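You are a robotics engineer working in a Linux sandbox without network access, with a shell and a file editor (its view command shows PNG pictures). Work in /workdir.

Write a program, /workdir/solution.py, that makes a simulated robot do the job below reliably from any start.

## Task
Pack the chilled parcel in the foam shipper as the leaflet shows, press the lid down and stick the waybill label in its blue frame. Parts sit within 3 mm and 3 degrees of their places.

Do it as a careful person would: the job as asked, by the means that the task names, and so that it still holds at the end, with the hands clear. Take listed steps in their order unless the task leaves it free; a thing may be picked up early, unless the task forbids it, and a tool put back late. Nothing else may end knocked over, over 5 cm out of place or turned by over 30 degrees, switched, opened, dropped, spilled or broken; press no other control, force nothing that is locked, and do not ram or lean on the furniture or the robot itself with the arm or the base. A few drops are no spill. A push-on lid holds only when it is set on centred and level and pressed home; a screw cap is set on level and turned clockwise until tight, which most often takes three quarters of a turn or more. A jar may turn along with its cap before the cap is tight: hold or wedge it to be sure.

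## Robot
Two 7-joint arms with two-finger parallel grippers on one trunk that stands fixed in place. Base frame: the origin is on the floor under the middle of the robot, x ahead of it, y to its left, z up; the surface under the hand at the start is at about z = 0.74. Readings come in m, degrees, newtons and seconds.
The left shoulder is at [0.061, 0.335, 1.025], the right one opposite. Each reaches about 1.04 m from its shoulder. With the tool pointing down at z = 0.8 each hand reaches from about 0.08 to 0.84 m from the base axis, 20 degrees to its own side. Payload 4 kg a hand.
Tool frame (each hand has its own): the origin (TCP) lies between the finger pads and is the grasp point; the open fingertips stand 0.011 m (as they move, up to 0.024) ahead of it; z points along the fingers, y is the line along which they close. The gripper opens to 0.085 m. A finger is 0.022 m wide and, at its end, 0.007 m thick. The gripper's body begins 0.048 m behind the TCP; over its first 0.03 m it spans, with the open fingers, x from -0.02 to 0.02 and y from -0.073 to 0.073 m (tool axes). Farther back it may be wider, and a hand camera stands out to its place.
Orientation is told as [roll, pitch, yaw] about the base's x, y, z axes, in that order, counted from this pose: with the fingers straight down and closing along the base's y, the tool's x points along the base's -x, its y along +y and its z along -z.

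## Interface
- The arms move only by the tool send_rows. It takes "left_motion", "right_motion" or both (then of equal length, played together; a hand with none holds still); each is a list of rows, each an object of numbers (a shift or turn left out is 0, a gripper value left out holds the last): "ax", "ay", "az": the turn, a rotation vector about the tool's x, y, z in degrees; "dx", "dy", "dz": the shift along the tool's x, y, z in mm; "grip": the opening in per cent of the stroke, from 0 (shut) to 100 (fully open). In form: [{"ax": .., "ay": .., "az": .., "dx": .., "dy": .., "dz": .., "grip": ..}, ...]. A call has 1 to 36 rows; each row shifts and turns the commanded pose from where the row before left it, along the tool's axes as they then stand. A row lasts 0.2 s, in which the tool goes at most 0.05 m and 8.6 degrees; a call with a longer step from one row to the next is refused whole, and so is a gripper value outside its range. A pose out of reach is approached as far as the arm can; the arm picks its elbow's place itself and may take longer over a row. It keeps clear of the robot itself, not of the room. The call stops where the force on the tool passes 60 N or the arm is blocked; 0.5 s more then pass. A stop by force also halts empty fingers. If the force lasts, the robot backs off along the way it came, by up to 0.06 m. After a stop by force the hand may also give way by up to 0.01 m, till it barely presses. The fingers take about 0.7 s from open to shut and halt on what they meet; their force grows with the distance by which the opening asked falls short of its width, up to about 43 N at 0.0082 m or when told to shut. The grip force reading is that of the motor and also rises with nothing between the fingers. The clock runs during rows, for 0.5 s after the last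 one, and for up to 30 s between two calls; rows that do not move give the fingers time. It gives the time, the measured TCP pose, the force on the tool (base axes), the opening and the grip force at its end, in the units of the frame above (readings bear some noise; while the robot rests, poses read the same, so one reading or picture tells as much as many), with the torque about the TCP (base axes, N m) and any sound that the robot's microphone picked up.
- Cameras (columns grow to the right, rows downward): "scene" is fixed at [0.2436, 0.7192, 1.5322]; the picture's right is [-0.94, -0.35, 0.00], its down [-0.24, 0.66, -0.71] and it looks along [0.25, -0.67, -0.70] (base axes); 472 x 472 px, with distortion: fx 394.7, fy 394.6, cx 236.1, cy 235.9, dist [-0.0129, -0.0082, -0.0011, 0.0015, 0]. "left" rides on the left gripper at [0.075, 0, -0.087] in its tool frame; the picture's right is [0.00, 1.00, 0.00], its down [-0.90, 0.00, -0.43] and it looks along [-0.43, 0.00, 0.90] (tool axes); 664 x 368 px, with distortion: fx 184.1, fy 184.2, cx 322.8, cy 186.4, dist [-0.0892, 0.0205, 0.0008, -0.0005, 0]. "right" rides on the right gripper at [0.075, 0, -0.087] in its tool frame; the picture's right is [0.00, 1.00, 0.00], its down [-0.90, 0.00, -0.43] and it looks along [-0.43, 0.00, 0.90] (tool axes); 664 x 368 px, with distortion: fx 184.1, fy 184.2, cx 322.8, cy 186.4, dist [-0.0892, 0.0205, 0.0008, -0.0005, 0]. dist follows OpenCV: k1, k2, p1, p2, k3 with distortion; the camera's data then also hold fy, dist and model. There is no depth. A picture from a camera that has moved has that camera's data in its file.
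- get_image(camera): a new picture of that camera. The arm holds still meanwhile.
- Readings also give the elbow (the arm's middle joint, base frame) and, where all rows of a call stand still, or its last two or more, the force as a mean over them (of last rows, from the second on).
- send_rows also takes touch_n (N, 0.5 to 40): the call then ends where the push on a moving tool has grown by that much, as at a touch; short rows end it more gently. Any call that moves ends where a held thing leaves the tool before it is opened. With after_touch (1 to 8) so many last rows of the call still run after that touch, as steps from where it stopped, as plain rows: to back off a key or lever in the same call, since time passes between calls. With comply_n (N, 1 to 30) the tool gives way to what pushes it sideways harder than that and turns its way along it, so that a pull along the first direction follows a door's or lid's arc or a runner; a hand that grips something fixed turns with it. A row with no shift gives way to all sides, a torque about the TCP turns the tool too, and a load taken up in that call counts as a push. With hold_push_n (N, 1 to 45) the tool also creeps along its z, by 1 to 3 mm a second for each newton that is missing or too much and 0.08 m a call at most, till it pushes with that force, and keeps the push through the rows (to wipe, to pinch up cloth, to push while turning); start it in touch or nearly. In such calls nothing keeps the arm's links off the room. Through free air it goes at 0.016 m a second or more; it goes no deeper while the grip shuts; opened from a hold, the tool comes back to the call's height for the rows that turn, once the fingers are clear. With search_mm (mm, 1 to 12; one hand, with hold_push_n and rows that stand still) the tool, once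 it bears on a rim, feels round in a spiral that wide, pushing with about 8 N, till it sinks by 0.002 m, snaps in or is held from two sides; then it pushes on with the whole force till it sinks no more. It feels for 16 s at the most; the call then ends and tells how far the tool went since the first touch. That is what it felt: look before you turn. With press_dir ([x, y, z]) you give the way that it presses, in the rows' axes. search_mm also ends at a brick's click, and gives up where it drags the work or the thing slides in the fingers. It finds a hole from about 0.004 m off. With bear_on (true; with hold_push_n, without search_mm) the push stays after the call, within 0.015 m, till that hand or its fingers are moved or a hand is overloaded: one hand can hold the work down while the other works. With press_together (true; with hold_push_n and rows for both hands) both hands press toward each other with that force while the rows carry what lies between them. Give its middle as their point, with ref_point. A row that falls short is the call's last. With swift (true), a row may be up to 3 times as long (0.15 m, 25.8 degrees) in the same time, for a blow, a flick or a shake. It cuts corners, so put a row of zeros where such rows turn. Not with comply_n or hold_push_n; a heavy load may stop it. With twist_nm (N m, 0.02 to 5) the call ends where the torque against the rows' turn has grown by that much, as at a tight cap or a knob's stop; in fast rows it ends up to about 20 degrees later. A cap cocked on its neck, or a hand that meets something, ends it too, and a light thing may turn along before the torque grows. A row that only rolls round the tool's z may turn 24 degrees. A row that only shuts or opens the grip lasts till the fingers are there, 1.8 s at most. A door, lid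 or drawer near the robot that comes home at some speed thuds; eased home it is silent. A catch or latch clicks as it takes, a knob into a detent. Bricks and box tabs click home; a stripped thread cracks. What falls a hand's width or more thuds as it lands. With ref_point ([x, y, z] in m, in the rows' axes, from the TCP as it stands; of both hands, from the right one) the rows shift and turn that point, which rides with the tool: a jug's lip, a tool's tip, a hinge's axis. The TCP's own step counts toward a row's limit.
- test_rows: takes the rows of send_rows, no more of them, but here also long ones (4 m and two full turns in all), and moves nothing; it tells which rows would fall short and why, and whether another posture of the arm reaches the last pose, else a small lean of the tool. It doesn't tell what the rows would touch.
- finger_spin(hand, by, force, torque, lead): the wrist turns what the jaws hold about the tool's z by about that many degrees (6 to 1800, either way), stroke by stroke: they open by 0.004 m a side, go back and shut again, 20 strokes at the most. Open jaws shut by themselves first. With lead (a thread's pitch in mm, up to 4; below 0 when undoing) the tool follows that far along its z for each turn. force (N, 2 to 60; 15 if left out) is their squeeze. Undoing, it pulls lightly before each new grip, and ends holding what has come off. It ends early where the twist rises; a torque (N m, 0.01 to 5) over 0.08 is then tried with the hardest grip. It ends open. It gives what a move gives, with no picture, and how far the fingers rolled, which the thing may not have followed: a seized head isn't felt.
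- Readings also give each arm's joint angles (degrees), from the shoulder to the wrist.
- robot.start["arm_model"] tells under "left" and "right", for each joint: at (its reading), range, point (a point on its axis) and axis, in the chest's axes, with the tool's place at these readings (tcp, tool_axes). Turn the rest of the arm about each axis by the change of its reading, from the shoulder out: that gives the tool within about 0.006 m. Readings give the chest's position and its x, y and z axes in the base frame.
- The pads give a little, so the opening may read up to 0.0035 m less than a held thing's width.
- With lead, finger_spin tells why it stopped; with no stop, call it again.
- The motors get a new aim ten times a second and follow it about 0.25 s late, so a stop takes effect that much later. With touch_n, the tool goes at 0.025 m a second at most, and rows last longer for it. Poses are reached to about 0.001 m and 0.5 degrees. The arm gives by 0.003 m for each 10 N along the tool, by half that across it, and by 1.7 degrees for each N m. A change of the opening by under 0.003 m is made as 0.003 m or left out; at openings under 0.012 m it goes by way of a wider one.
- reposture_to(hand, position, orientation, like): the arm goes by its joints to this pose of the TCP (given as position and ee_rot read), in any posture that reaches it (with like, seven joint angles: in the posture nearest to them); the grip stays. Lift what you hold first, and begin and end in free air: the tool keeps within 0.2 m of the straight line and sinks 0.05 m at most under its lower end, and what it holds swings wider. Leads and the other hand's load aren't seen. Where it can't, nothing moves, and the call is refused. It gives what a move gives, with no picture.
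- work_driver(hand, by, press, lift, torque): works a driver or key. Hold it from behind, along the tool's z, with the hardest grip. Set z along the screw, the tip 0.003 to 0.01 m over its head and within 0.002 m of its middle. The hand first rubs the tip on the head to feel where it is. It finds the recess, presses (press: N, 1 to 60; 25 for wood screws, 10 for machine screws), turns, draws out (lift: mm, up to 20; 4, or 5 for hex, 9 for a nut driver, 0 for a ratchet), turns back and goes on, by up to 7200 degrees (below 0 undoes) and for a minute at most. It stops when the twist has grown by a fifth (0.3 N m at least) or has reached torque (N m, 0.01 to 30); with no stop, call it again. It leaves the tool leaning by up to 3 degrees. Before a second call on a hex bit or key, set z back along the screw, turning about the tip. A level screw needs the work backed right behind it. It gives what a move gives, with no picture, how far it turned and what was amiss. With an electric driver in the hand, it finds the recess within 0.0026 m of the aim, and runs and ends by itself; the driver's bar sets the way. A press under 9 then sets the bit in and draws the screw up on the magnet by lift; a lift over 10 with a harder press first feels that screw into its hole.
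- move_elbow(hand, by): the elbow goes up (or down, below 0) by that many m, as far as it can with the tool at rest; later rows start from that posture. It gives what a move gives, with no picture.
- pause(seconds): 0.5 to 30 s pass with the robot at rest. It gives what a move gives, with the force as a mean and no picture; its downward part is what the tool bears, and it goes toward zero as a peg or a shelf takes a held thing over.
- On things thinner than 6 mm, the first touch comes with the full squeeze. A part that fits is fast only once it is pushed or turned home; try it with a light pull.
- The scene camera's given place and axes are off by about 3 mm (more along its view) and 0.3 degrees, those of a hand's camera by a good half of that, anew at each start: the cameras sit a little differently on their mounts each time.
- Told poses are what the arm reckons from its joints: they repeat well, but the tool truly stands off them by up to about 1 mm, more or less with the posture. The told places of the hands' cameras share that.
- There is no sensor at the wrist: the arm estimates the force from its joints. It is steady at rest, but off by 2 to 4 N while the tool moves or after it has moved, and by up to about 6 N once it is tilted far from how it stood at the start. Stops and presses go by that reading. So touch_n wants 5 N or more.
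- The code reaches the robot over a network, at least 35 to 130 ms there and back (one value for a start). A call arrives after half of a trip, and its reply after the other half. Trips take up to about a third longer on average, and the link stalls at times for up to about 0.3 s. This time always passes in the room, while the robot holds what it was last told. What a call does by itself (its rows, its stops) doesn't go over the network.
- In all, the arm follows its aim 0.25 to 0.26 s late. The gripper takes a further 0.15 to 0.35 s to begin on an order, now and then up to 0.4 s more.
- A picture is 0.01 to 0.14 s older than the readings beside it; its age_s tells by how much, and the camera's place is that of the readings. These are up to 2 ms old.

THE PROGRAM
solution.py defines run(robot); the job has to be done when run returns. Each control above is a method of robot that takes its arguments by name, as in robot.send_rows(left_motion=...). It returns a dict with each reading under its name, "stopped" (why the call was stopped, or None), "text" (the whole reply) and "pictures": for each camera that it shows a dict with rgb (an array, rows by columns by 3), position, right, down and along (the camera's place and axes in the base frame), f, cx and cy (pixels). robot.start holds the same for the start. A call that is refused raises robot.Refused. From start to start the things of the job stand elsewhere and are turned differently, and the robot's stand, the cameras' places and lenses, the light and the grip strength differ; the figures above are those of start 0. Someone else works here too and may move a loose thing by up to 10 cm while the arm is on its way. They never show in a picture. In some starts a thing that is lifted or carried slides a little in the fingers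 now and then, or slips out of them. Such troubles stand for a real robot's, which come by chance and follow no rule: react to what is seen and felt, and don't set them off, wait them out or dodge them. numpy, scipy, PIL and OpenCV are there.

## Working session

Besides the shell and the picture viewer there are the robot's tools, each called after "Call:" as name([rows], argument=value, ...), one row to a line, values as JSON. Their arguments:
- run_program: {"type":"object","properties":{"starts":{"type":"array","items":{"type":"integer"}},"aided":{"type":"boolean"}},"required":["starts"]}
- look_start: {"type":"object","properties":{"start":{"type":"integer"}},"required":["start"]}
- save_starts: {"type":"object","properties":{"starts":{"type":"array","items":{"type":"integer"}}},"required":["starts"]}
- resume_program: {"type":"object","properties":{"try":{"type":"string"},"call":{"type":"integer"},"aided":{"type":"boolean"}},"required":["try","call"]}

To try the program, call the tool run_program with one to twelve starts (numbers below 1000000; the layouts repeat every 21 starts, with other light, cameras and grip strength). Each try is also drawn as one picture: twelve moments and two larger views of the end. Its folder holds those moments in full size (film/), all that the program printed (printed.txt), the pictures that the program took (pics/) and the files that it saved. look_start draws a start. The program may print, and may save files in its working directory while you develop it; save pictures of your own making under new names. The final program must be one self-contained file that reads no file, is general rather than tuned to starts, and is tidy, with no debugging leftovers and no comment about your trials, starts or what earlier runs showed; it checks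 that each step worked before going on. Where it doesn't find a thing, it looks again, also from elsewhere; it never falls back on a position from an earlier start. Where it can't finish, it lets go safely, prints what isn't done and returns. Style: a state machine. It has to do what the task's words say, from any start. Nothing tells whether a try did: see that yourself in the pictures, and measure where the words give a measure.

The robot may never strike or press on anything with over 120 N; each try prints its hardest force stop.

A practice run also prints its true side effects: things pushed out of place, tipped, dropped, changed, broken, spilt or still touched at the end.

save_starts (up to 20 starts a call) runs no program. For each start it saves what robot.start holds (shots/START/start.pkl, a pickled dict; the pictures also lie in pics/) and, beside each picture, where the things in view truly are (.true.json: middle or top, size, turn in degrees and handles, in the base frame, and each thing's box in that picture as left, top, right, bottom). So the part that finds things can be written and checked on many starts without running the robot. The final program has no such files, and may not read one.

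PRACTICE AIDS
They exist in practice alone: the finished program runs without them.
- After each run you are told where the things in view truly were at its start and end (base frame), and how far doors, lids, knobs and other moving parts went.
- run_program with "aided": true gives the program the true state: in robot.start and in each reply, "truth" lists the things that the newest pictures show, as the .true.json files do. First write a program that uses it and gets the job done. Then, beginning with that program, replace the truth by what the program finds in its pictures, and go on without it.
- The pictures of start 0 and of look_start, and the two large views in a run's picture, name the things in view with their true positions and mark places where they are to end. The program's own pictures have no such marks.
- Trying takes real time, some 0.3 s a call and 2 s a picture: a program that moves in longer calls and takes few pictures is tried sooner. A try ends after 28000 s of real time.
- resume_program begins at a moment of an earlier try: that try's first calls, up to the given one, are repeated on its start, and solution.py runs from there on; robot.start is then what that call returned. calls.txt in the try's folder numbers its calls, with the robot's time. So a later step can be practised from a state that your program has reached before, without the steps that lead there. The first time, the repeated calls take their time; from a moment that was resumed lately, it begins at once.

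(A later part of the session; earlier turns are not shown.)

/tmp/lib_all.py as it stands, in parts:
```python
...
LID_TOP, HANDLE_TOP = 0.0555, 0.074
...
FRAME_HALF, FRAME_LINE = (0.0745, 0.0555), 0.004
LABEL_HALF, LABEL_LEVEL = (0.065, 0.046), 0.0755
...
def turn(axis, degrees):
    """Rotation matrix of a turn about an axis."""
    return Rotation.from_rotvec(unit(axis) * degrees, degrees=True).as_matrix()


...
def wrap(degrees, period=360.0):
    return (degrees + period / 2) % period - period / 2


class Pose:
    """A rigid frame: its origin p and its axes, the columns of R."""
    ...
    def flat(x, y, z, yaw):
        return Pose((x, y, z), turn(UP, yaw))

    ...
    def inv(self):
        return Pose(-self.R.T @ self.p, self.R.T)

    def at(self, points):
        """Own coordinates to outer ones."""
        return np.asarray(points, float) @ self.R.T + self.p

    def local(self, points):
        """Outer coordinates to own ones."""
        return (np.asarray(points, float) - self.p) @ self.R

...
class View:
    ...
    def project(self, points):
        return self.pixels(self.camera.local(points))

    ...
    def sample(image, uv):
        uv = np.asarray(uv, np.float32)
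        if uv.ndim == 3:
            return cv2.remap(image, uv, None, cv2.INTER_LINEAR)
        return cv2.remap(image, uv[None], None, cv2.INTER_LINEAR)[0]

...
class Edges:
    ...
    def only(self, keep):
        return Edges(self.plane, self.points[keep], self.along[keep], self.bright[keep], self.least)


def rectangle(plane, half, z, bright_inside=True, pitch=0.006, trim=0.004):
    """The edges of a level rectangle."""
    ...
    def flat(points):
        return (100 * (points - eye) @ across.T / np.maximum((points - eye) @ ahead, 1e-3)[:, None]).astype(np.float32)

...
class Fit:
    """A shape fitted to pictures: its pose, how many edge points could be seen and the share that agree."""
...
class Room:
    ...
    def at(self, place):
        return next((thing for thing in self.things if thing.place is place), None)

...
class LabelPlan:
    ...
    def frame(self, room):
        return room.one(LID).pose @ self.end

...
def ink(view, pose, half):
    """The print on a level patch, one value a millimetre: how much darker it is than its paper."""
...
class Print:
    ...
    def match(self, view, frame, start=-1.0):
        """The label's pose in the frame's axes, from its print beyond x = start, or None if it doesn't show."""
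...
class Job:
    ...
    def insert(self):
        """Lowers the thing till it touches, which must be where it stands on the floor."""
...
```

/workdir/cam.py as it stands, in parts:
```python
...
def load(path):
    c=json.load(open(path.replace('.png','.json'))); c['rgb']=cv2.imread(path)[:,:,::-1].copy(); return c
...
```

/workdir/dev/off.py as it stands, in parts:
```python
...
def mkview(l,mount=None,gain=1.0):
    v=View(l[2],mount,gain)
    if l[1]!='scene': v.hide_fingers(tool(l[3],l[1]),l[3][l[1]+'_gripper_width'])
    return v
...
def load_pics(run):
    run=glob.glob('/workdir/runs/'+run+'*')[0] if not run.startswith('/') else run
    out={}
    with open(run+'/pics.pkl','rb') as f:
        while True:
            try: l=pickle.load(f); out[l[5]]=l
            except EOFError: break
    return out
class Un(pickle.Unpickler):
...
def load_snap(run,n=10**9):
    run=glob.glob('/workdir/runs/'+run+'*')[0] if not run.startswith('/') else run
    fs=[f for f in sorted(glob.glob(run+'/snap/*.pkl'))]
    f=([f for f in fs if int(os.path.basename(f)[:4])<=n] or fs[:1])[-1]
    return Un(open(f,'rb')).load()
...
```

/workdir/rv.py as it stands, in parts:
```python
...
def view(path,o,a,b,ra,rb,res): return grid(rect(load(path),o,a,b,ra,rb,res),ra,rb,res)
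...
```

```bash
cd /workdir && cat mk.sh lg.sh dev/d_log.py dev/x18.py dev/x19.py dev/off.py dev/show.py; ls runs 2>/dev/null | tail -5; ls
```

```text
#!/bin/bash
# development build: mk.sh [extra files]
cd /workdir; cat src/p*.py dev/d_log.py "$@" > solution.py; python3 -m py_compile solution.py
#!/bin/bash
# lg.sh run [from [to]] : compact log
f=$(ls -d /workdir/runs/$1*|head -1)/log.txt
sed 's/ q \[[^]]*\]//; s/ \[0.273, 0.156, 0.0[0-9]*\]//; s/; the commanded pose.*//' $f | cut -c1-${W:-170} | sed -n "${2:-1},${3:-\$}p"


# ================= development wrapper (not part of the final program) =================
import pickle, time, traceback, os, sys
_LOG = open('log.txt', 'w', buffering=1)
def dlog(*a): print(*a, file=_LOG)
NAMES = {SHIPPER: 'foam shipper', LID: 'foam lid', LABEL: 'waybill label', CHILLI: 'chilli sauce bottle', HONEY: 'honey bottle',
         BRICK: 'ice brick', LONG_DIVIDER: 'long divider', SHORT_DIVIDER: 'short divider'}
def r1(v, k=1000): return np.round(np.array(v) * k, 1).tolist()
class Spy:
    def __init__(s, robot, n0=0):
        s._r, s.Refused, s.start, s.n, s.truth, s.pics, s.state, s.job = robot, robot.Refused, robot.start, n0, robot.start.get('truth'), [], '', None
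        s.first = {}; s.end = Pose()
    def __getattr__(s, name):
        f = getattr(s._r, name)
        def call(**kw):
            r = f(**kw); s.n += 1
            if name == 'get_image':
                s.truth = r.get('truth')
                s.pics.append((s.state, kw['camera'], r['pictures'][kw['camera']], {k: v for k, v in s.job.link.readings.items() if k not in ('pictures', 'truth', 'arm_model')}, s.truth, s.n))
                with open('pics.pkl', 'ab') as fh: pickle.dump(s.pics.pop(), fh)
                s.report(kw['camera'])
            elif name == 'test_rows':
                if 'fall short' in r['text']: dlog('  #%d test' % s.n, r['text'][:230])
            else:
                h = kw.get('hand') or ('left' if 'left_motion' in kw else 'right')
                if h + '_position' in r:
                    extra = [l for l in r['text'].split('\n') if l and not any(l.startswith(k) for k in ('clock', 'left_', 'right_', 'chest', 'left joints', 'right joints'))]
                    dlog('  #%d t%.1f %s %s n%d' % (s.n, r['clock'], name[:5], h[0], len(kw.get(h + '_motion', []))), r[h + '_position'], 'F', r[h + '_contact_force'], 'w', r[h + '_gripper_width'], r[h + '_grasp_force'],
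                         'q', np.round(r[h + '_joint angles']).astype(int).tolist(), ' '.join(extra)[:200])
            return r
        return call
    def true(s, thing, near):
        T = [t for t in s.truth or [] if t['name'] == NAMES.get(thing.kind)]
        return min(T, key=lambda t: np.linalg.norm(np.array(t['centre']) - near), default=None)
    def report(s, cam):
        job = s.job; plan = job.plan
        msg = '  #%d pic %s' % (s.n, cam)
        lab = isinstance(plan, LabelPlan)
        if lab: s.end = plan.end; plan = None
        if s.truth and not plan and job.room.one(LID):
            T = {t['name']: t for t in s.truth}; a, b = T.get('waybill label'), T.get('foam lid')
            if a and b:
                fr = (job.room.one(LID).pose @ s.end).R
                msg += ' | label-lid %s yaw %.1f tilt %s z %s lid tilt %s' % (r1((np.array(a['centre']) - b['centre']) @ fr), wrap(a['yaw'] + 90 - b['yaw'], 180), a['tilt'], a['foot_top_z'], b['tilt'])
            if b: msg += ' | lid true-believed %s' % r1(np.array(b['centre']) - job.room.one(LID).pose.at([0, 0, 0.037]))
        if s.truth and s.state in ('recover', 'seek'): tr(s, NAMES.get(plan.thing.kind) if plan else '')
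        if s.truth and plan:
            th = plan.thing; held = bool(plan.arm.load)
            pose = plan.arm.pose @ plan.in_hand if held else th.pose
            mid = pose.at([0, 0, th.kind.height / 2]); t = s.true(th, mid)
            if t:
                frame = plan.arm.pose.R if held else job.room.one(SHIPPER).pose.R if th.place else np.eye(3)
                yaw = wrap(t['yaw'] + (90 if th.kind in (BRICK, LABEL) else 0) - pose.yaw, 180) if th.kind.period else 0
                msg += ' | true-believed %s %s yaw %.1f tilt %s' % ('tool' if held else 'box' if th.place else 'base', r1((np.array(t['centre']) - mid) @ frame), yaw, t['tilt'])
            sh = job.room.one(SHIPPER); t = s.true(sh, sh.pose.p)
            if t: msg += ' | shipper %s %.1f' % (r1((np.array(t['centre']) - sh.pose.p)[:2]), wrap(t['yaw'] - sh.pose.yaw, 180))
        dlog(msg)
_fit_init = Fit.__init__
def _fit(self, shape, guess, *a, **k):
    _fit_init(self, shape, guess, *a, **k)
    fr = sys._getframe(1)
    if fr.f_code.co_name == '<genexpr>': fr = sys._getframe(2)
    caller = fr.f_code.co_name
    if caller not in ('find', '<listcomp>', 'racked', 'find_rack', 'find_lid') and not (caller == 'note_slide' and self.share < 0.45):
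        R = fr.f_locals['tool'].R if caller == 'note_slide' else np.eye(3)
        if caller == 'note_slide': guess = fr.f_locals['held']
        dlog('     fit[%s] share %.2f n%d shift %s turn %.1f' % (caller, self.share, self.seen, r1((self.pose.p - guess.p) @ R), self.pose.angle_to(guess)))
Fit.__init__ = _fit
_match = Print.match
def _m(self, *a, **k):
    off = _match(self, *a, **k); dlog('     match', off and (r1(off.p[:2]), round(off.yaw, 1))); return off
Print.match = _m
KIND_LIST = [SHIPPER, LID, LABEL, RACK, CHILLI, HONEY, BRICK, LONG_DIVIDER, SHORT_DIVIDER]
class Pk(pickle.Pickler):
    def persistent_id(s, o):
        if isinstance(o, Kind): return ('kind', o.name)
        if isinstance(o, Place) and o in PACKING: return ('place', PACKING.index(o))
        if o is LABEL_PLACE: return ('labelplace', 0)
        if isinstance(o, View): return ('none', 0)
        if isinstance(o, Link): return ('link', 0)
        if type(o).__name__ in ('Pose', 'Thing', 'Room', 'Arm', 'Kinematics', 'Plan', 'Grasp', 'Place') and False: return None
class Un(pickle.Unpickler):
    def persistent_load(s, p): return [k for k in KIND_LIST if k.name == p[1]][0] if p[0] == 'kind' else PACKING[p[1]] if p[0] == 'place' else LABEL_PLACE if p[0] == 'labelplace' else None if p[0] == 'none' else s.link
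    def find_class(s, m, n): return globals()[n] if n in globals() and isinstance(globals()[n], type) else super().find_class(m, n)
def snapshot(job, state, n):
    import types
    mod = sys.modules.setdefault(Pose.__module__, types.ModuleType(Pose.__module__))
    for k, v in globals().items():
        if isinstance(v, type) and v.__module__ == Pose.__module__: setattr(mod, k, v)
    os.makedirs('snap', exist_ok=True)
    with open('snap/%04d_%s.pkl' % (n, state), 'wb') as f:
        Pk(f).dump({k: v for k, v in job.__dict__.items() if not callable(v)})
RESUME = None; STOP_AT = None; HOOK = None
def run(robot):
    spy = Spy(robot)
    if RESUME:
        spy.n = int(os.path.basename(RESUME[0]).split('_')[0])
        job = Job.__new__(Job); link = Link(spy); u = Un(open(RESUME[0], 'rb')); u.link = link
        job.__dict__.update(dict(views={}, print=None, pressed=set(), surveys=1)); job.__dict__.update(u.load()); job.link = link
        if job.__dict__.get('lid_pressed'): job.pressed.add(LID)
        for a in job.arms: a.calibrated = True; a.__dict__.setdefault('load', None)
        if not hasattr(job.room, 'furniture'):
            rack = job.room.one(RACK).pose
            job.room.furniture = [(Pose(), [TABLE_TOP, TRUNK]), (rack @ LEAFLET_FOOT, [LEAFLET]), (rack, NEXT_STATIONS + [BACK_WALL])]
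    else:
        job = Job(spy)
    spy.job = job
    def traced(name):
        f = getattr(Job, name)
        def state():
            spy.state = name; t0 = time.process_time()
            p = job.plan
            dlog('== %s #%d t%.1f %s' % (name, spy.n, job.link.readings.get('clock', 0), ('%s %s pitch %d lean %d depth %d cost %.0f' % (p.thing.kind.name, p.arm.hand, np.degrees(np.arcsin(p.grasp.tool.R[2, 0])), p.grasp.tipped.tilt, p.grasp.depth * 1000, p.cost)) if p and name == 'approach' else ''))
            if name == 'let_go': dlog('     LETGO', r1((p.arm.pose.p - p.put(job.room).p) @ job.room.one(SHIPPER).pose.R))
            if name in SNAP_STATES: snapshot(job, name, spy.n)
            if STOP_AT and STOP_AT(job, name): return None
            try:
                return f(job)
            except Setback as e:
                dlog('!! setback', e); raise
        state.__name__ = name
        return state
    for name in STATE_NAMES:
        if hasattr(Job, name): setattr(job, name, traced(name))
    try:
        if HOOK: HOOK(job, spy)
        else: job.run(getattr(job, RESUME[1])) if RESUME else job.run()
    except Exception:
        dlog(traceback.format_exc()); print(traceback.format_exc()[-600:])
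    dlog('== end t%.1f' % job.link.readings.get('clock', 0))
STATE_NAMES = 'survey take_stock seek choose approach take carry insert set_lid let_go inspect inspect_lid press_lid recover retry show_divider seek_shipper sight_label pinch_label post_watcher lay_label stick_label press_label inspect_label finish'.split()
SNAP_STATES = 'choose recover seek pinch_label post_watcher lay_label stick_label show_divider'.split()
def tr(spy, *names):
    for t in spy.truth or []:
        if t['name'] in names: dlog('     truth', t['name'], t['centre'], 'yaw', t['yaw'], 'tilt', t['tilt'], t['foot_top_z'], t['size'])
def snap_path(run, n):
    import glob
    return glob.glob('/workdir/runs/%s/snap/%04d_*.pkl' % (run, n))[0]
def relink(job, spy):
    job.link = Link(spy)
    for a in job.arms: a.link = job.link
RESUME = (snap_path('025_start27', 538), 'choose')
RESUME = (snap_path('032_start27', 552), 'lay_label')
def HOOK(job, spy):
    spy.state='x'
    plan, room = job.plan, job.room; arm=plan.arm; w=job.free_arms()[0]
    path=plan.laying(room); arm.travel(path[0], room)
    def look(tag):
        v=w.look(); v.hide_hand(arm.pose, arm.width)
        f=Fit(LID.shape, room.one(LID).pose, [v], reaches=(7,4,2,2))
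        job.print.match(v, f.pose@plan.end, 0.012)
        T={t['name']:t for t in spy.truth}; dlog(tag, T['foam lid']['foot_top_z'])
        return T['foam lid']['foot_top_z'][1]>0.871
    look('start')
    for k in (4,7,9,11,13,14,15,16):
        arm.follow(path[1:k+1]); look('down %d'%k)
        arm.follow(path[k-1::-1])
        if look('up %d'%k): break
import glob,pickle,time,sys,os,json
_src=''.join(open(f).read() for f in sorted(glob.glob('/workdir/src/p*.py')))
open('/tmp/lib_all.py','w').write(_src)
sys.path.insert(0,'/tmp')
from lib_all import *
np.set_printoptions(precision=4,suppress=True,linewidth=160)
DOWN=np.diag([-1.0,1.0,-1.0])
def tool(rd,h): return Pose(rd[h+'_position'],Rotation.from_euler('xyz',rd[h+'_ee_rot'],degrees=True).as_matrix()@DOWN)
def mkview(l,mount=None,gain=1.0):
    v=View(l[2],mount,gain)
    if l[1]!='scene': v.hide_fingers(tool(l[3],l[1]),l[3][l[1]+'_gripper_width'])
    return v
def gain_of(ls):
    c=np.vstack([mkview(l).table_colours() for l in ls])
    return TABLE_COLOUR/np.median(c,0)
def tpose(t):
    yaw=t['yaw']+(90 if t['name'] in('ice brick','waybill label') else 0)
    return Pose.flat(t['centre'][0],t['centre'][1],t['foot_top_z'][0],yaw)
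def start_truth(s):
    out=[]
    for c in ('scene','left','right'):
        for t in json.load(open(f'/workdir/shots/{s%21}/pics/000_{c}.true.json'))['things']:
            if not any(o['name']==t['name'] and o['centre']==t['centre'] for o in out): out.append(t)
    return out
def overlay(v,items,sc=2):
    im=cv2.resize(np.clip(v.rgb,0,255).astype(np.uint8)[...,::-1].copy(),None,fx=sc,fy=sc,interpolation=cv2.INTER_CUBIC)
    m=cv2.resize(v.clear,None,fx=sc,fy=sc,interpolation=cv2.INTER_NEAREST)<0.5
    im[m]=(im[m]*0.7+np.array([0,60,0])).astype(np.uint8)
    for shape,pose in items:
        for e in shape(pose.local(v.camera.p)):
            if len(e.points):
                for u in v.project(pose.at(e.points)):
                    cv2.circle(im,(int((u[0]+.5)*sc),int((u[1]+.5)*sc)),1,(255,0,255),-1)
    return im
KINDS={'foam shipper':SHIPPER,'foam lid':LID,'waybill label':LABEL,'chilli sauce bottle':CHILLI,'honey bottle':HONEY,'ice brick':BRICK}
def load_pics(run):
    run=glob.glob('/workdir/runs/'+run+'*')[0] if not run.startswith('/') else run
    out={}
    with open(run+'/pics.pkl','rb') as f:
        while True:
            try: l=pickle.load(f); out[l[5]]=l
            except EOFError: break
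    return out
class Un(pickle.Unpickler):
    def persistent_load(s,p): return [k for k in (SHIPPER,LID,LABEL,RACK,CHILLI,HONEY,BRICK,LONG_DIVIDER,SHORT_DIVIDER) if k.name==p[1]][0] if p[0]=='kind' else PACKING[p[1]] if p[0]=='place' else LABEL_PLACE if p[0]=='labelplace' else None
    def find_class(s,m,n): return globals()[n] if n in globals() and isinstance(globals()[n],type) else super().find_class(m,n)
def load_snap(run,n=10**9):
    run=glob.glob('/workdir/runs/'+run+'*')[0] if not run.startswith('/') else run
    fs=[f for f in sorted(glob.glob(run+'/snap/*.pkl'))]
    f=([f for f in fs if int(os.path.basename(f)[:4])<=n] or fs[:1])[-1]
    return Un(open(f,'rb')).load()
def runview(run,n,P=None):
    P=P or load_pics(run); l=P[n]; S=load_snap(run,n)
    a=[a for a in S['arms'] if a.hand==l[1]]
    return (mkview(l,a[0].mount,a[0].gain) if a else mkview(l)),l,S
# show.py out cols scale run:n,n,n [run:n ...]  (overlay of true poses if OV=1)
from off import *
ims=[]; sc=float(sys.argv[3])
for a in sys.argv[4:]:
    run,ns=a.split(':'); P=load_pics(run)
    for n in map(int,ns.split(',')):
        v,l,S=runview(run,n,P)
        if not os.environ.get('MASK'): v.clear[:]=1
        im=overlay(v,[],1); im=cv2.resize(im,None,fx=sc,fy=sc,interpolation=cv2.INTER_CUBIC)
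        cv2.putText(im,'%s #%d %s %s'%(run,n,l[0],l[1]),(3,12),0,0.45,(0,255,255)); ims.append(im)
c=int(sys.argv[2]); H=max(i.shape[0] for i in ims);W=max(i.shape[1] for i in ims)
ims=[cv2.copyMakeBorder(i,0,H-i.shape[0],0,W-i.shape[1],0) for i in ims]
while len(ims)%c: ims.append(np.zeros_like(ims[0]))
cv2.imwrite('/workdir/v/'+sys.argv[1]+'.png',np.vstack([np.hstack(ims[i:i+c]) for i in range(0,len(ims),c)]))
029_start3
030_start27
031_start3
032_start27
033_start27
__pycache__
cam.py
dev
ev.py
kin0.py
last.sh
lay.py
lg.sh
mk.sh
mont.py
pics
runs
rv.py
shots
solution.py
src
src_v1
start0
v
```

```bash
cd /workdir && ./lg.sh 033 | grep -v "send_" | head -80; cat dev/t20.py | head -40
```

```text
  #555 pic left | label-lid [59.1, -0.1, 113.0] yaw 0.0 tilt 56 z [0.892, 0.996] lid tilt 0 | lid true-believed [0.1, -2.4, 0.0]
     fit[look] share 0.42 n312 shift [0.1, -0.3, 0.0] turn 0.1
     match None
start [0.794, 0.868]
  #557 pic left | label-lid [48.0, -0.5, 80.0] yaw 0.0 tilt 43 z [0.868, 0.954] lid tilt 0 | lid true-believed [0.1, -2.4, 0.0]
     fit[look] share 0.39 n312 shift [-0.1, -0.7, 0.0] turn 0.1
     match ([17.7, -9.4], -0.8)
down 4 [0.794, 0.868]
  #559 pic left | label-lid [56.0, -0.9, 112.0] yaw 0.0 tilt 60 z [0.889, 0.996] lid tilt 0 | lid true-believed [0.1, -2.4, 0.0]
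     fit[look] share 0.43 n312 shift [0.2, -0.6, 0.0] turn 0.1
     match None
up 4 [0.794, 0.868]
  #561 pic left | label-lid [27.0, -1.4, 64.0] yaw 0.0 tilt 46 z [0.85, 0.94] lid tilt 0 | lid true-believed [0.1, -2.4, 0.0]
     fit[look] share 0.54 n312 shift [-0.1, -0.3, 0.0] turn 0.3
     match ([5.7, -4.3], 1.2)
down 7 [0.794, 0.868]
  #563 pic left | label-lid [55.0, -0.9, 112.0] yaw 0.0 tilt 60 z [0.89, 0.997] lid tilt 0 | lid true-believed [0.1, -2.4, 0.0]
     fit[look] share 0.43 n312 shift [0.2, -0.5, 0.0] turn 0.2
     match None
up 7 [0.794, 0.868]
  #565 pic left | label-lid [21.0, -0.1, 58.0] yaw 0.0 tilt 38 z [0.85, 0.928] lid tilt 0 | lid true-believed [0.1, -2.4, 0.0]
     fit[look] share 0.60 n304 shift [-0.1, -0.4, 0.0] turn 0.2
     match ([4.4, -2.5], 0.8)
down 9 [0.794, 0.868]
  #567 pic left | label-lid [56.0, -0.9, 112.0] yaw 0.0 tilt 60 z [0.89, 0.996] lid tilt 0 | lid true-believed [0.1, -2.4, 0.0]
     fit[look] share 0.43 n312 shift [0.2, -0.5, 0.0] turn 0.1
     match None
up 9 [0.794, 0.868]
  #569 pic left | label-lid [16.0, -0.8, 52.0] yaw 0.0 tilt 31 z [0.85, 0.915] lid tilt 0 | lid true-believed [0.1, -2.4, 0.0]
     fit[look] share 0.62 n304 shift [-0.2, -0.5, 0.0] turn 0.2
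     match ([2.8, -2.4], 0.5)
down 11 [0.794, 0.868]
  #571 pic left | label-lid [56.0, -0.9, 112.0] yaw 0.0 tilt 60 z [0.89, 0.996] lid tilt 0 | lid true-believed [0.1, -2.4, 0.0]
     fit[look] share 0.43 n312 shift [0.2, -0.5, 0.0] turn 0.2
     match None
up 11 [0.794, 0.868]
  #573 pic left | label-lid [12.0, -0.6, 44.0] yaw 0.0 tilt 22 z [0.85, 0.901] lid tilt 0 | lid true-believed [0.1, -2.4, 0.0]
     fit[look] share 0.67 n304 shift [-0.3, -0.5, 0.0] turn 0.1
     match ([3.2, -0.6], -0.5)
down 13 [0.794, 0.868]
  #575 pic left | label-lid [55.0, -0.9, 112.0] yaw 0.0 tilt 60 z [0.889, 0.996] lid tilt 0 | lid true-believed [0.1, -2.4, 0.0]
     fit[look] share 0.43 n312 shift [0.2, -0.5, 0.0] turn 0.2
     match None
up 13 [0.794, 0.868]
  #577 pic left | label-lid [8.9, -1.5, 41.0] yaw 0.0 tilt 15 z [0.85, 0.894] lid tilt 0 | lid true-believed [0.1, -1.4, 0.0]
     fit[look] share 0.67 n296 shift [0.0, -0.3, 0.0] turn 0.2
     match ([2.4, -1.4], 0.0)
down 14 [0.794, 0.868]
  #579 pic left | label-lid [33.0, -0.7, 48.0] yaw 0.0 tilt 89 z [0.912, 0.996] lid tilt 11 | lid true-believed [-1.9, 21.6, 75.0]
     fit[look] share 0.13 n312 shift [0.8, -0.4, 0.0] turn 1.1
     match None
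up 14 [0.844, 0.968]
== end t750.2
from t17 import *
rng=np.random.default_rng(0)
for s in range(20):
    o=[]
    for k in range(5):
        link=Link(t5.FakeRobot(s)); arms=[Arm(link,h) for h in HANDS]; room=room_of(s); sh=room.one(SHIPPER)
        room.things=[t for t in room.things if t.kind in (SHIPPER,LID,LABEL,RACK)]
        if k:
            while 1:
                p=sh.pose.moved(heading(rng.uniform(0,360))*rng.uniform(0.04,0.1))
                if room.gaps(p.at(SHIPPER.corners)+0.005*UP,sh,0.003)[2:].min(initial=1)>0.002 and p.at(SHIPPER.corners)[:,0].min()>0.24: sh.pose=p; break
        lid=room.one(LID); lid.pose=sh.pose@LID_PLACE.pose; lid.place=LID_PLACE
        plan=label_plan(room,arms)
        if not plan: o.append('NOPLAN'); continue
        w=[a for a in arms if a is not plan.arm][0]
        plan.arm.aim=plan.arm.within_reach(plan.pick().moved(-0.03*plan.thing.pose.R[:,0]).raised(0.19)); w.aim=w.rest
        path=plan.laying(room); F=plan.frame(room)
        posts=lookouts(room,w,F.at(LABEL_TACK),[plan.arm.body(p) for p in [plan.arm.aim]+path[::4]])
        if posts: w.aim=posts[0]
        h,pads=easiest_press(room,[w],[F.at(LABEL_TACK)],[plan.arm.body(path[-1])])
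        o.append('%s%s/%d/%s'%(plan.arm.hand[0],sh.pose.p[:2].round(2).tolist(),len(posts),'T' if h else '---'))
    print(s,*o)
```

```bash
cd /workdir/dev && cat > t21.py <<'E'
from off import *
P=load_pics('033'); S=load_snap('032_start27',552)
ims=[]
for n in (565,569,573,577):
    l=P[n]; a=[a for a in S['arms'] if a.hand==l[1]][0]
    v=mkview(l,a.mount,a.gain)
    F=S['plan'].frame(S['room'])
    c=v.project(F.at([0.02,0,0])).astype(int)
    im=np.clip(v.rgb,0,255).astype(np.uint8)[max(0,c[1]-90):c[1]+70,max(0,c[0]-130):c[0]+130,::-1]
    ims.append(cv2.resize(im,None,fx=3,fy=3,interpolation=cv2.INTER_CUBIC))
    print(F.local(v.camera.p))
cv2.imwrite('/workdir/v/a.png',np.vstack([np.hstack(ims[:2]),np.hstack(ims[2:])]))
E
python3 t21.py
```

```text
[0.1776 0.0307 0.1719]
[0.1776 0.0307 0.1719]
[0.1776 0.0307 0.1719]
[0.1776 0.0307 0.1719]
```

View /workdir/v/a.png

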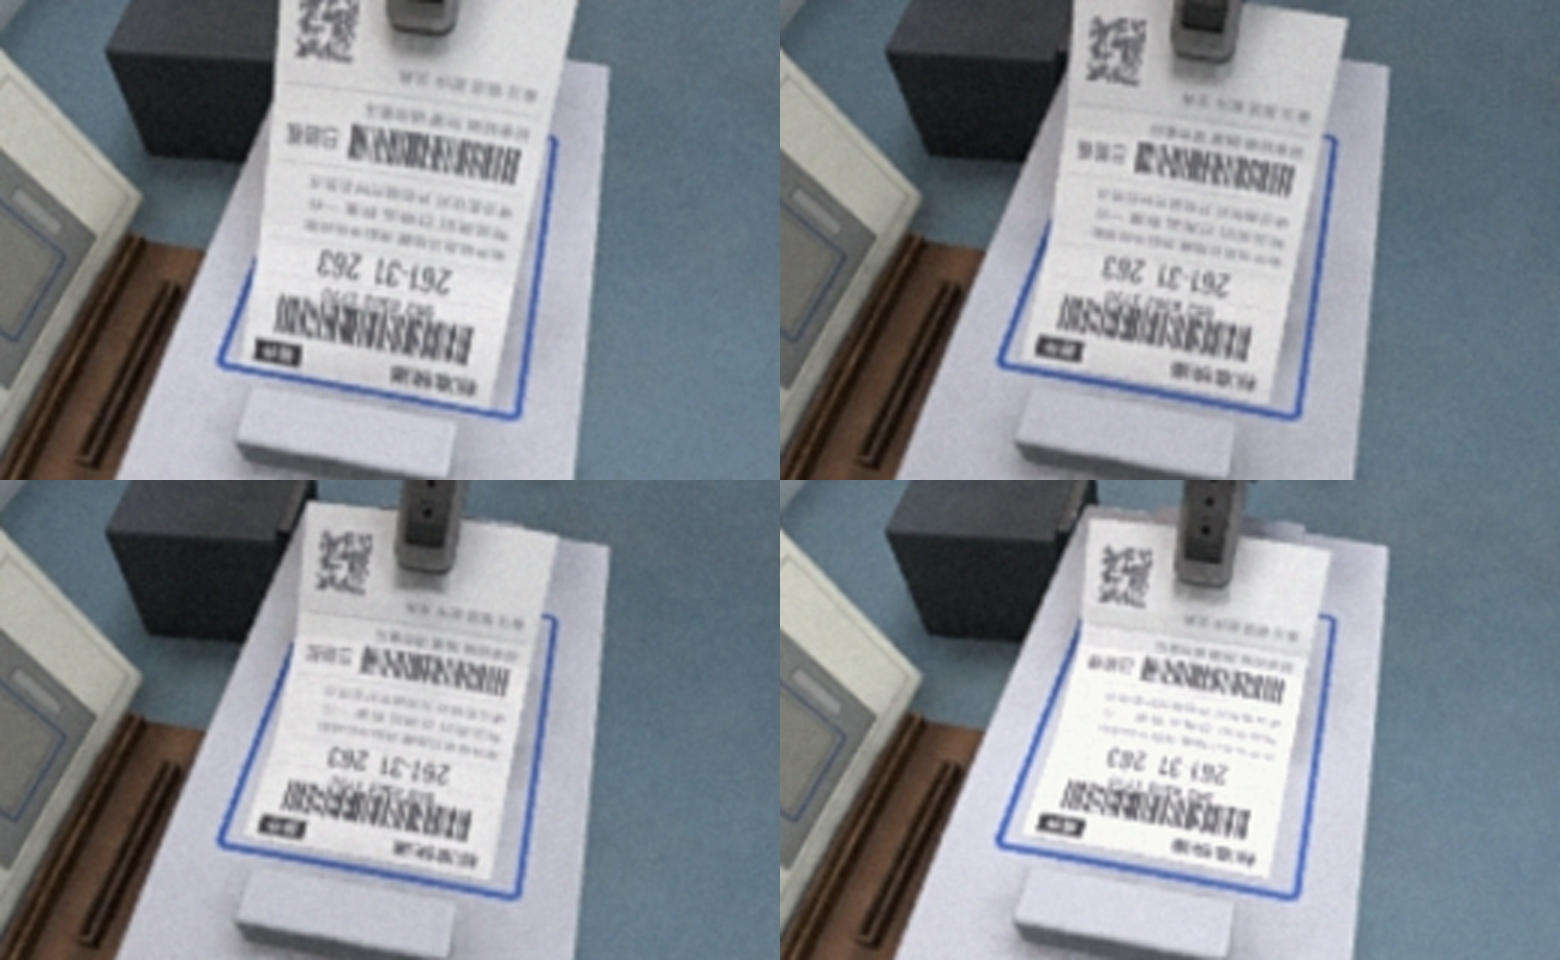

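```bash
cd /workdir/dev && cat > t21.py <<'E'
from off import *
from scipy import optimize
P=load_pics('033'); S=load_snap('032_start27',552)
pr=S['print']
def hinge(t):
    e=Pose((LABEL_HALF[0],0,0)); return e@Pose(R=turn((0,1,0),t))@e.inv()
def fit(v,F,x0,a,b,free=True):
    i,j=round(1000*(a+pr.HALF[0])),round(1000*(b+pr.HALF[0]))
    def cost(x):
        pose=Pose.flat(x[0]/1000,x[1]/1000,0,x[2])@hinge(x[3]*3)
        s=ink(v,F@pose,pr.HALF)[i:j]
        return -np.corrcoef(s.ravel(),pr.ink[i:j].ravel())[0,1]
    r=min((optimize.minimize(cost,x,method='Nelder-Mead',options=dict(initial_simplex=x+np.vstack([np.zeros(4),np.eye(4)]),xatol=0.05,fatol=1e-4)) for x in [np.r_[x0[0]+d,x0[1],0,t] for t,d in ((0,0),(4,2),(8,3))]),key=lambda r:r.fun)
    return np.round(r.x*[1,1,1,3],1),round(-r.fun,2)
fr=[rectangle("blue", np.add(FRAME_HALF,0.002), LID_TOP, trim=0.007,pitch=0.003),rectangle("blue", np.add(FRAME_HALF,-0.002), LID_TOP, bright_inside=False, trim=0.007,pitch=0.003)]
for n in (561,565,569,573,577):
    l=P[n]; a=[a for a in S['arms'] if a.hand==l[1]][0]
    v=mkview(l,a.mount,a.gain)
    F=S['plan'].frame(S['room'])
    f=Fit(lambda eye:[e.only(e.points[:,0]>0.02) for e in fr],F@Pose((0,0,-LID_TOP)),[v],reaches=(7,4,2,2))
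    print(n,'frame',F.local(f.pose.p)*1000,f.share,f.seen,wrap(f.pose.yaw-F.yaw))
    F=f.pose@Pose((0,0,LID_TOP))
    m=pr.match(v,F,0.012); x0=m.p*1000
    t=time.time()
    print('   flat',x0,'far50',*fit(v,F,x0,0.012,0.07),'far38',*fit(v,F,x0,0.025,0.07),'far85',*fit(v,F,x0,-0.02,0.07),time.time()-t)
E
python3 t21.py
```

```text
561 frame [  0.5491   0.4606 -55.5   ] 0.9020979020979021 143 0.07733100070370824
   flat [ 4.8948 -4.2942  0.    ] far50 [ 8.4 -1.2 -0.5 38.7] 0.97 far38 [ 8.4 -1.2 -0.4 37.4] 0.97 far85 [ 8.5 -1.3 -0.2 41.4] 0.97 1.5273053646087646
565 frame [ -0.0795   0.6145 -55.5   ] 1.0 143 0.0342391227808605
   flat [ 4.2113 -2.5816  0.    ] far50 [ 7.4 -0.6 -0.4 27.2] 0.97 far38 [ 7.3 -0.7 -0.4 26.3] 0.97 far85 [ 7.7 -0.8 -0.  31.3] 0.97 1.0453243255615234
569 frame [ -0.2979   0.8257 -55.5   ] 1.0 143 0.0007112451589819102
   flat [ 2.6589 -3.3541  0.    ] far50 [ 5.6 -1.2 -0.3 16.3] 0.98 far38 [ 5.4 -1.3 -0.3 14.7] 0.98 far85 [ 6.3 -1.2 -0.1 21.9] 0.96 1.303015947341919
573 frame [ -0.3545   0.8209 -55.5   ] 1.0 143 0.04248178107195599
   flat [ 2.8 -1.4  0. ] far50 [ 4.  -0.9 -0.3  4.5] 0.98 far38 [ 3.8 -0.9 -0.4  3.6] 0.98 far85 [ 5.1 -0.8 -0.1 11.5] 0.93 1.0086548328399658
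577 frame [ -0.1127   0.4091 -55.5   ] 1.0 143 0.012578014077604394
   flat [ 2.3939 -1.4105  0.    ] far50 [ 2.7 -1.2 -0.2  2. ] 0.98 far38 [ 2.6 -1.2 -0.3  1.6] 0.98 far85 [ 3.6 -1.1 -0.1  7.1] 0.95 0.9596333503723145
```

```bash
cd /workdir/dev && cat > t22.py <<'E'
from off import *
from scipy import optimize
P=load_pics('033'); S=load_snap('032_start27',552)
pr=S['print']
# chain model with N strips, fit all hinge angles
def chain(x,N):
    L=0.13/N; xs=np.arange(-62,63)/1000; ys=np.arange(-43,44)/1000
    d=0.065-xs; t=np.radians(x[3:]*3)
    X=np.full(len(xs),0.065);Z=np.zeros(len(xs))
    for k in range(N):
        s=np.clip(d-k*L,0,L); X-=s*np.cos(t[k]); Z+=s*np.sin(t[k])
    pts=np.stack([X[:,None]+0*ys,0*X[:,None]+ys,Z[:,None]+0*ys],-1)
    return Pose.flat(x[0]/1000,x[1]/1000,0,x[2]).at(pts)
def ink2(view,pts):
    uv=view.project(pts)
    light = cv2.GaussianBlur(view.sample(np.ascontiguousarray(view.rgb[..., 2]), uv), (0, 0), 1.0) + 1
    paper = cv2.morphologyEx(light, cv2.MORPH_CLOSE, np.ones((17, 17)))
    return 1-light/paper
for n,g in ((565,(7.4,-.6,27,38,44)),(569,(5.6,-1.2,16,30,44)),(573,(4,-.9,4,22,44)),(577,(2.7,-1.2,1,15,44))):
    l=P[n]; a=[a for a in S['arms'] if a.hand==l[1]][0]
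    v=mkview(l,a.mount,a.gain)
    F=S['plan'].frame(S['room'])@Pose((-0.0002,0.0006,0))
    for N in (3,4,5,6,8):
        def cost(x):
            s=ink2(v,F.at(chain(x,N))); m=np.ones(s.shape,bool); m[:22,28:58]=0
            return -np.corrcoef(s[m],pr.ink[m])[0,1]
        x=np.r_[g[0],g[1],0,np.interp((np.arange(N)+.5)/N,[1/6,.5,5/6],g[2:])/3]
        for _ in range(2):
            r=optimize.minimize(cost,x,method='Nelder-Mead',options=dict(initial_simplex=x+np.vstack([np.zeros(len(x)),np.eye(len(x))]),xatol=0.05,fatol=1e-5,maxfev=1500)); x=r.x
        print(n,N,np.round(r.x[:3],1),np.round(r.x[3:]*3),round(-r.fun,3))
E
python3 t22.py; cd ..; for r in runs/025*; do python3 - <<E
import sys; sys.path.insert(0,'dev')
from off import *
try:
    S=load_snap('$(basename $r)'); fs=sorted(glob.glob('$r/snap/*'))
    for f in fs:
        if 'lay_label' in f:
            p=Un(open(f,'rb')).load()['plan']; print('$r',np.degrees(np.arcsin(-p.arc[0].R[2,2])).round(), p.arc[0].R[:,2].round(2)); break
except Exception as e: print('$r',e)
E
done
```

```text
565 3 [ 7.5 -1.1  0.1] [27. 38. 36.] 0.968
565 4 [ 7.4 -1.1  0. ] [25. 35. 39. 35.] 0.968
565 5 [ 7.3 -1.1  0. ] [24. 32. 40. 39. 33.] 0.968
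565 6 [ 7.3 -0.9 -0.3] [23. 33. 36. 36. 45. 29.] 0.971
565 8 [ 7.3 -0.8 -0.4] [23. 27. 36. 35. 38. 35. 54. 22.] 0.972
569 3 [ 5.4 -1.1 -0.2] [16. 29. 41.] 0.972
569 4 [ 5.1 -1.2 -0.2] [13. 27. 30. 47.] 0.972
569 5 [ 5.3 -1.2 -0.2] [14. 20. 33. 33. 49.] 0.972
569 6 [ 5.2 -1.2 -0.2] [13. 19. 32. 26. 40. 48.] 0.974
569 8 [ 5.  -1.2 -0.3] [12. 17. 22. 37. 25. 34. 46. 49.] 0.974
573 3 [ 3.8 -0.8 -0.1] [ 4. 21. 42.] 0.966
573 4 [ 3.5 -0.9 -0.2] [ 2. 16. 25. 53.] 0.963
573 5 [ 3.5 -1.  -0.1] [ 2.  9. 23. 31. 52.] 0.961
573 6 [ 3.4 -0.9 -0.2] [ 1.  6. 23. 19. 41. 50.] 0.967
573 8 [ 3.5 -0.8 -0.2] [ 2.  4.  9. 29. 16. 29. 50. 46.] 0.967
577 3 [ 2.7 -1.4 -0.2] [ 2. 14. 42.] 0.968
577 4 [ 2.6 -1.5 -0.2] [ 1.  8. 21. 52.] 0.961
577 5 [ 2.6 -1.6 -0.1] [ 1.  4. 14. 29. 53.] 0.96
577 6 [ 2.5 -1.5 -0.2] [ 1.  2. 14. 14. 42. 48.] 0.968
577 8 [ 2.7 -1.5 -0.2] [ 2. -0.  7. 16. 11. 29. 49. 49.] 0.966
runs/025_start27 'NoneType' object has no attribute 'arc'
runs/025_start30 'NoneType' object has no attribute 'arc'
runs/025_start33 'NoneType' object has no attribute 'arc'
runs/025_start35 'NoneType' object has no attribute 'arc'
runs/025_start40 'NoneType' object has no attribute 'arc'
```

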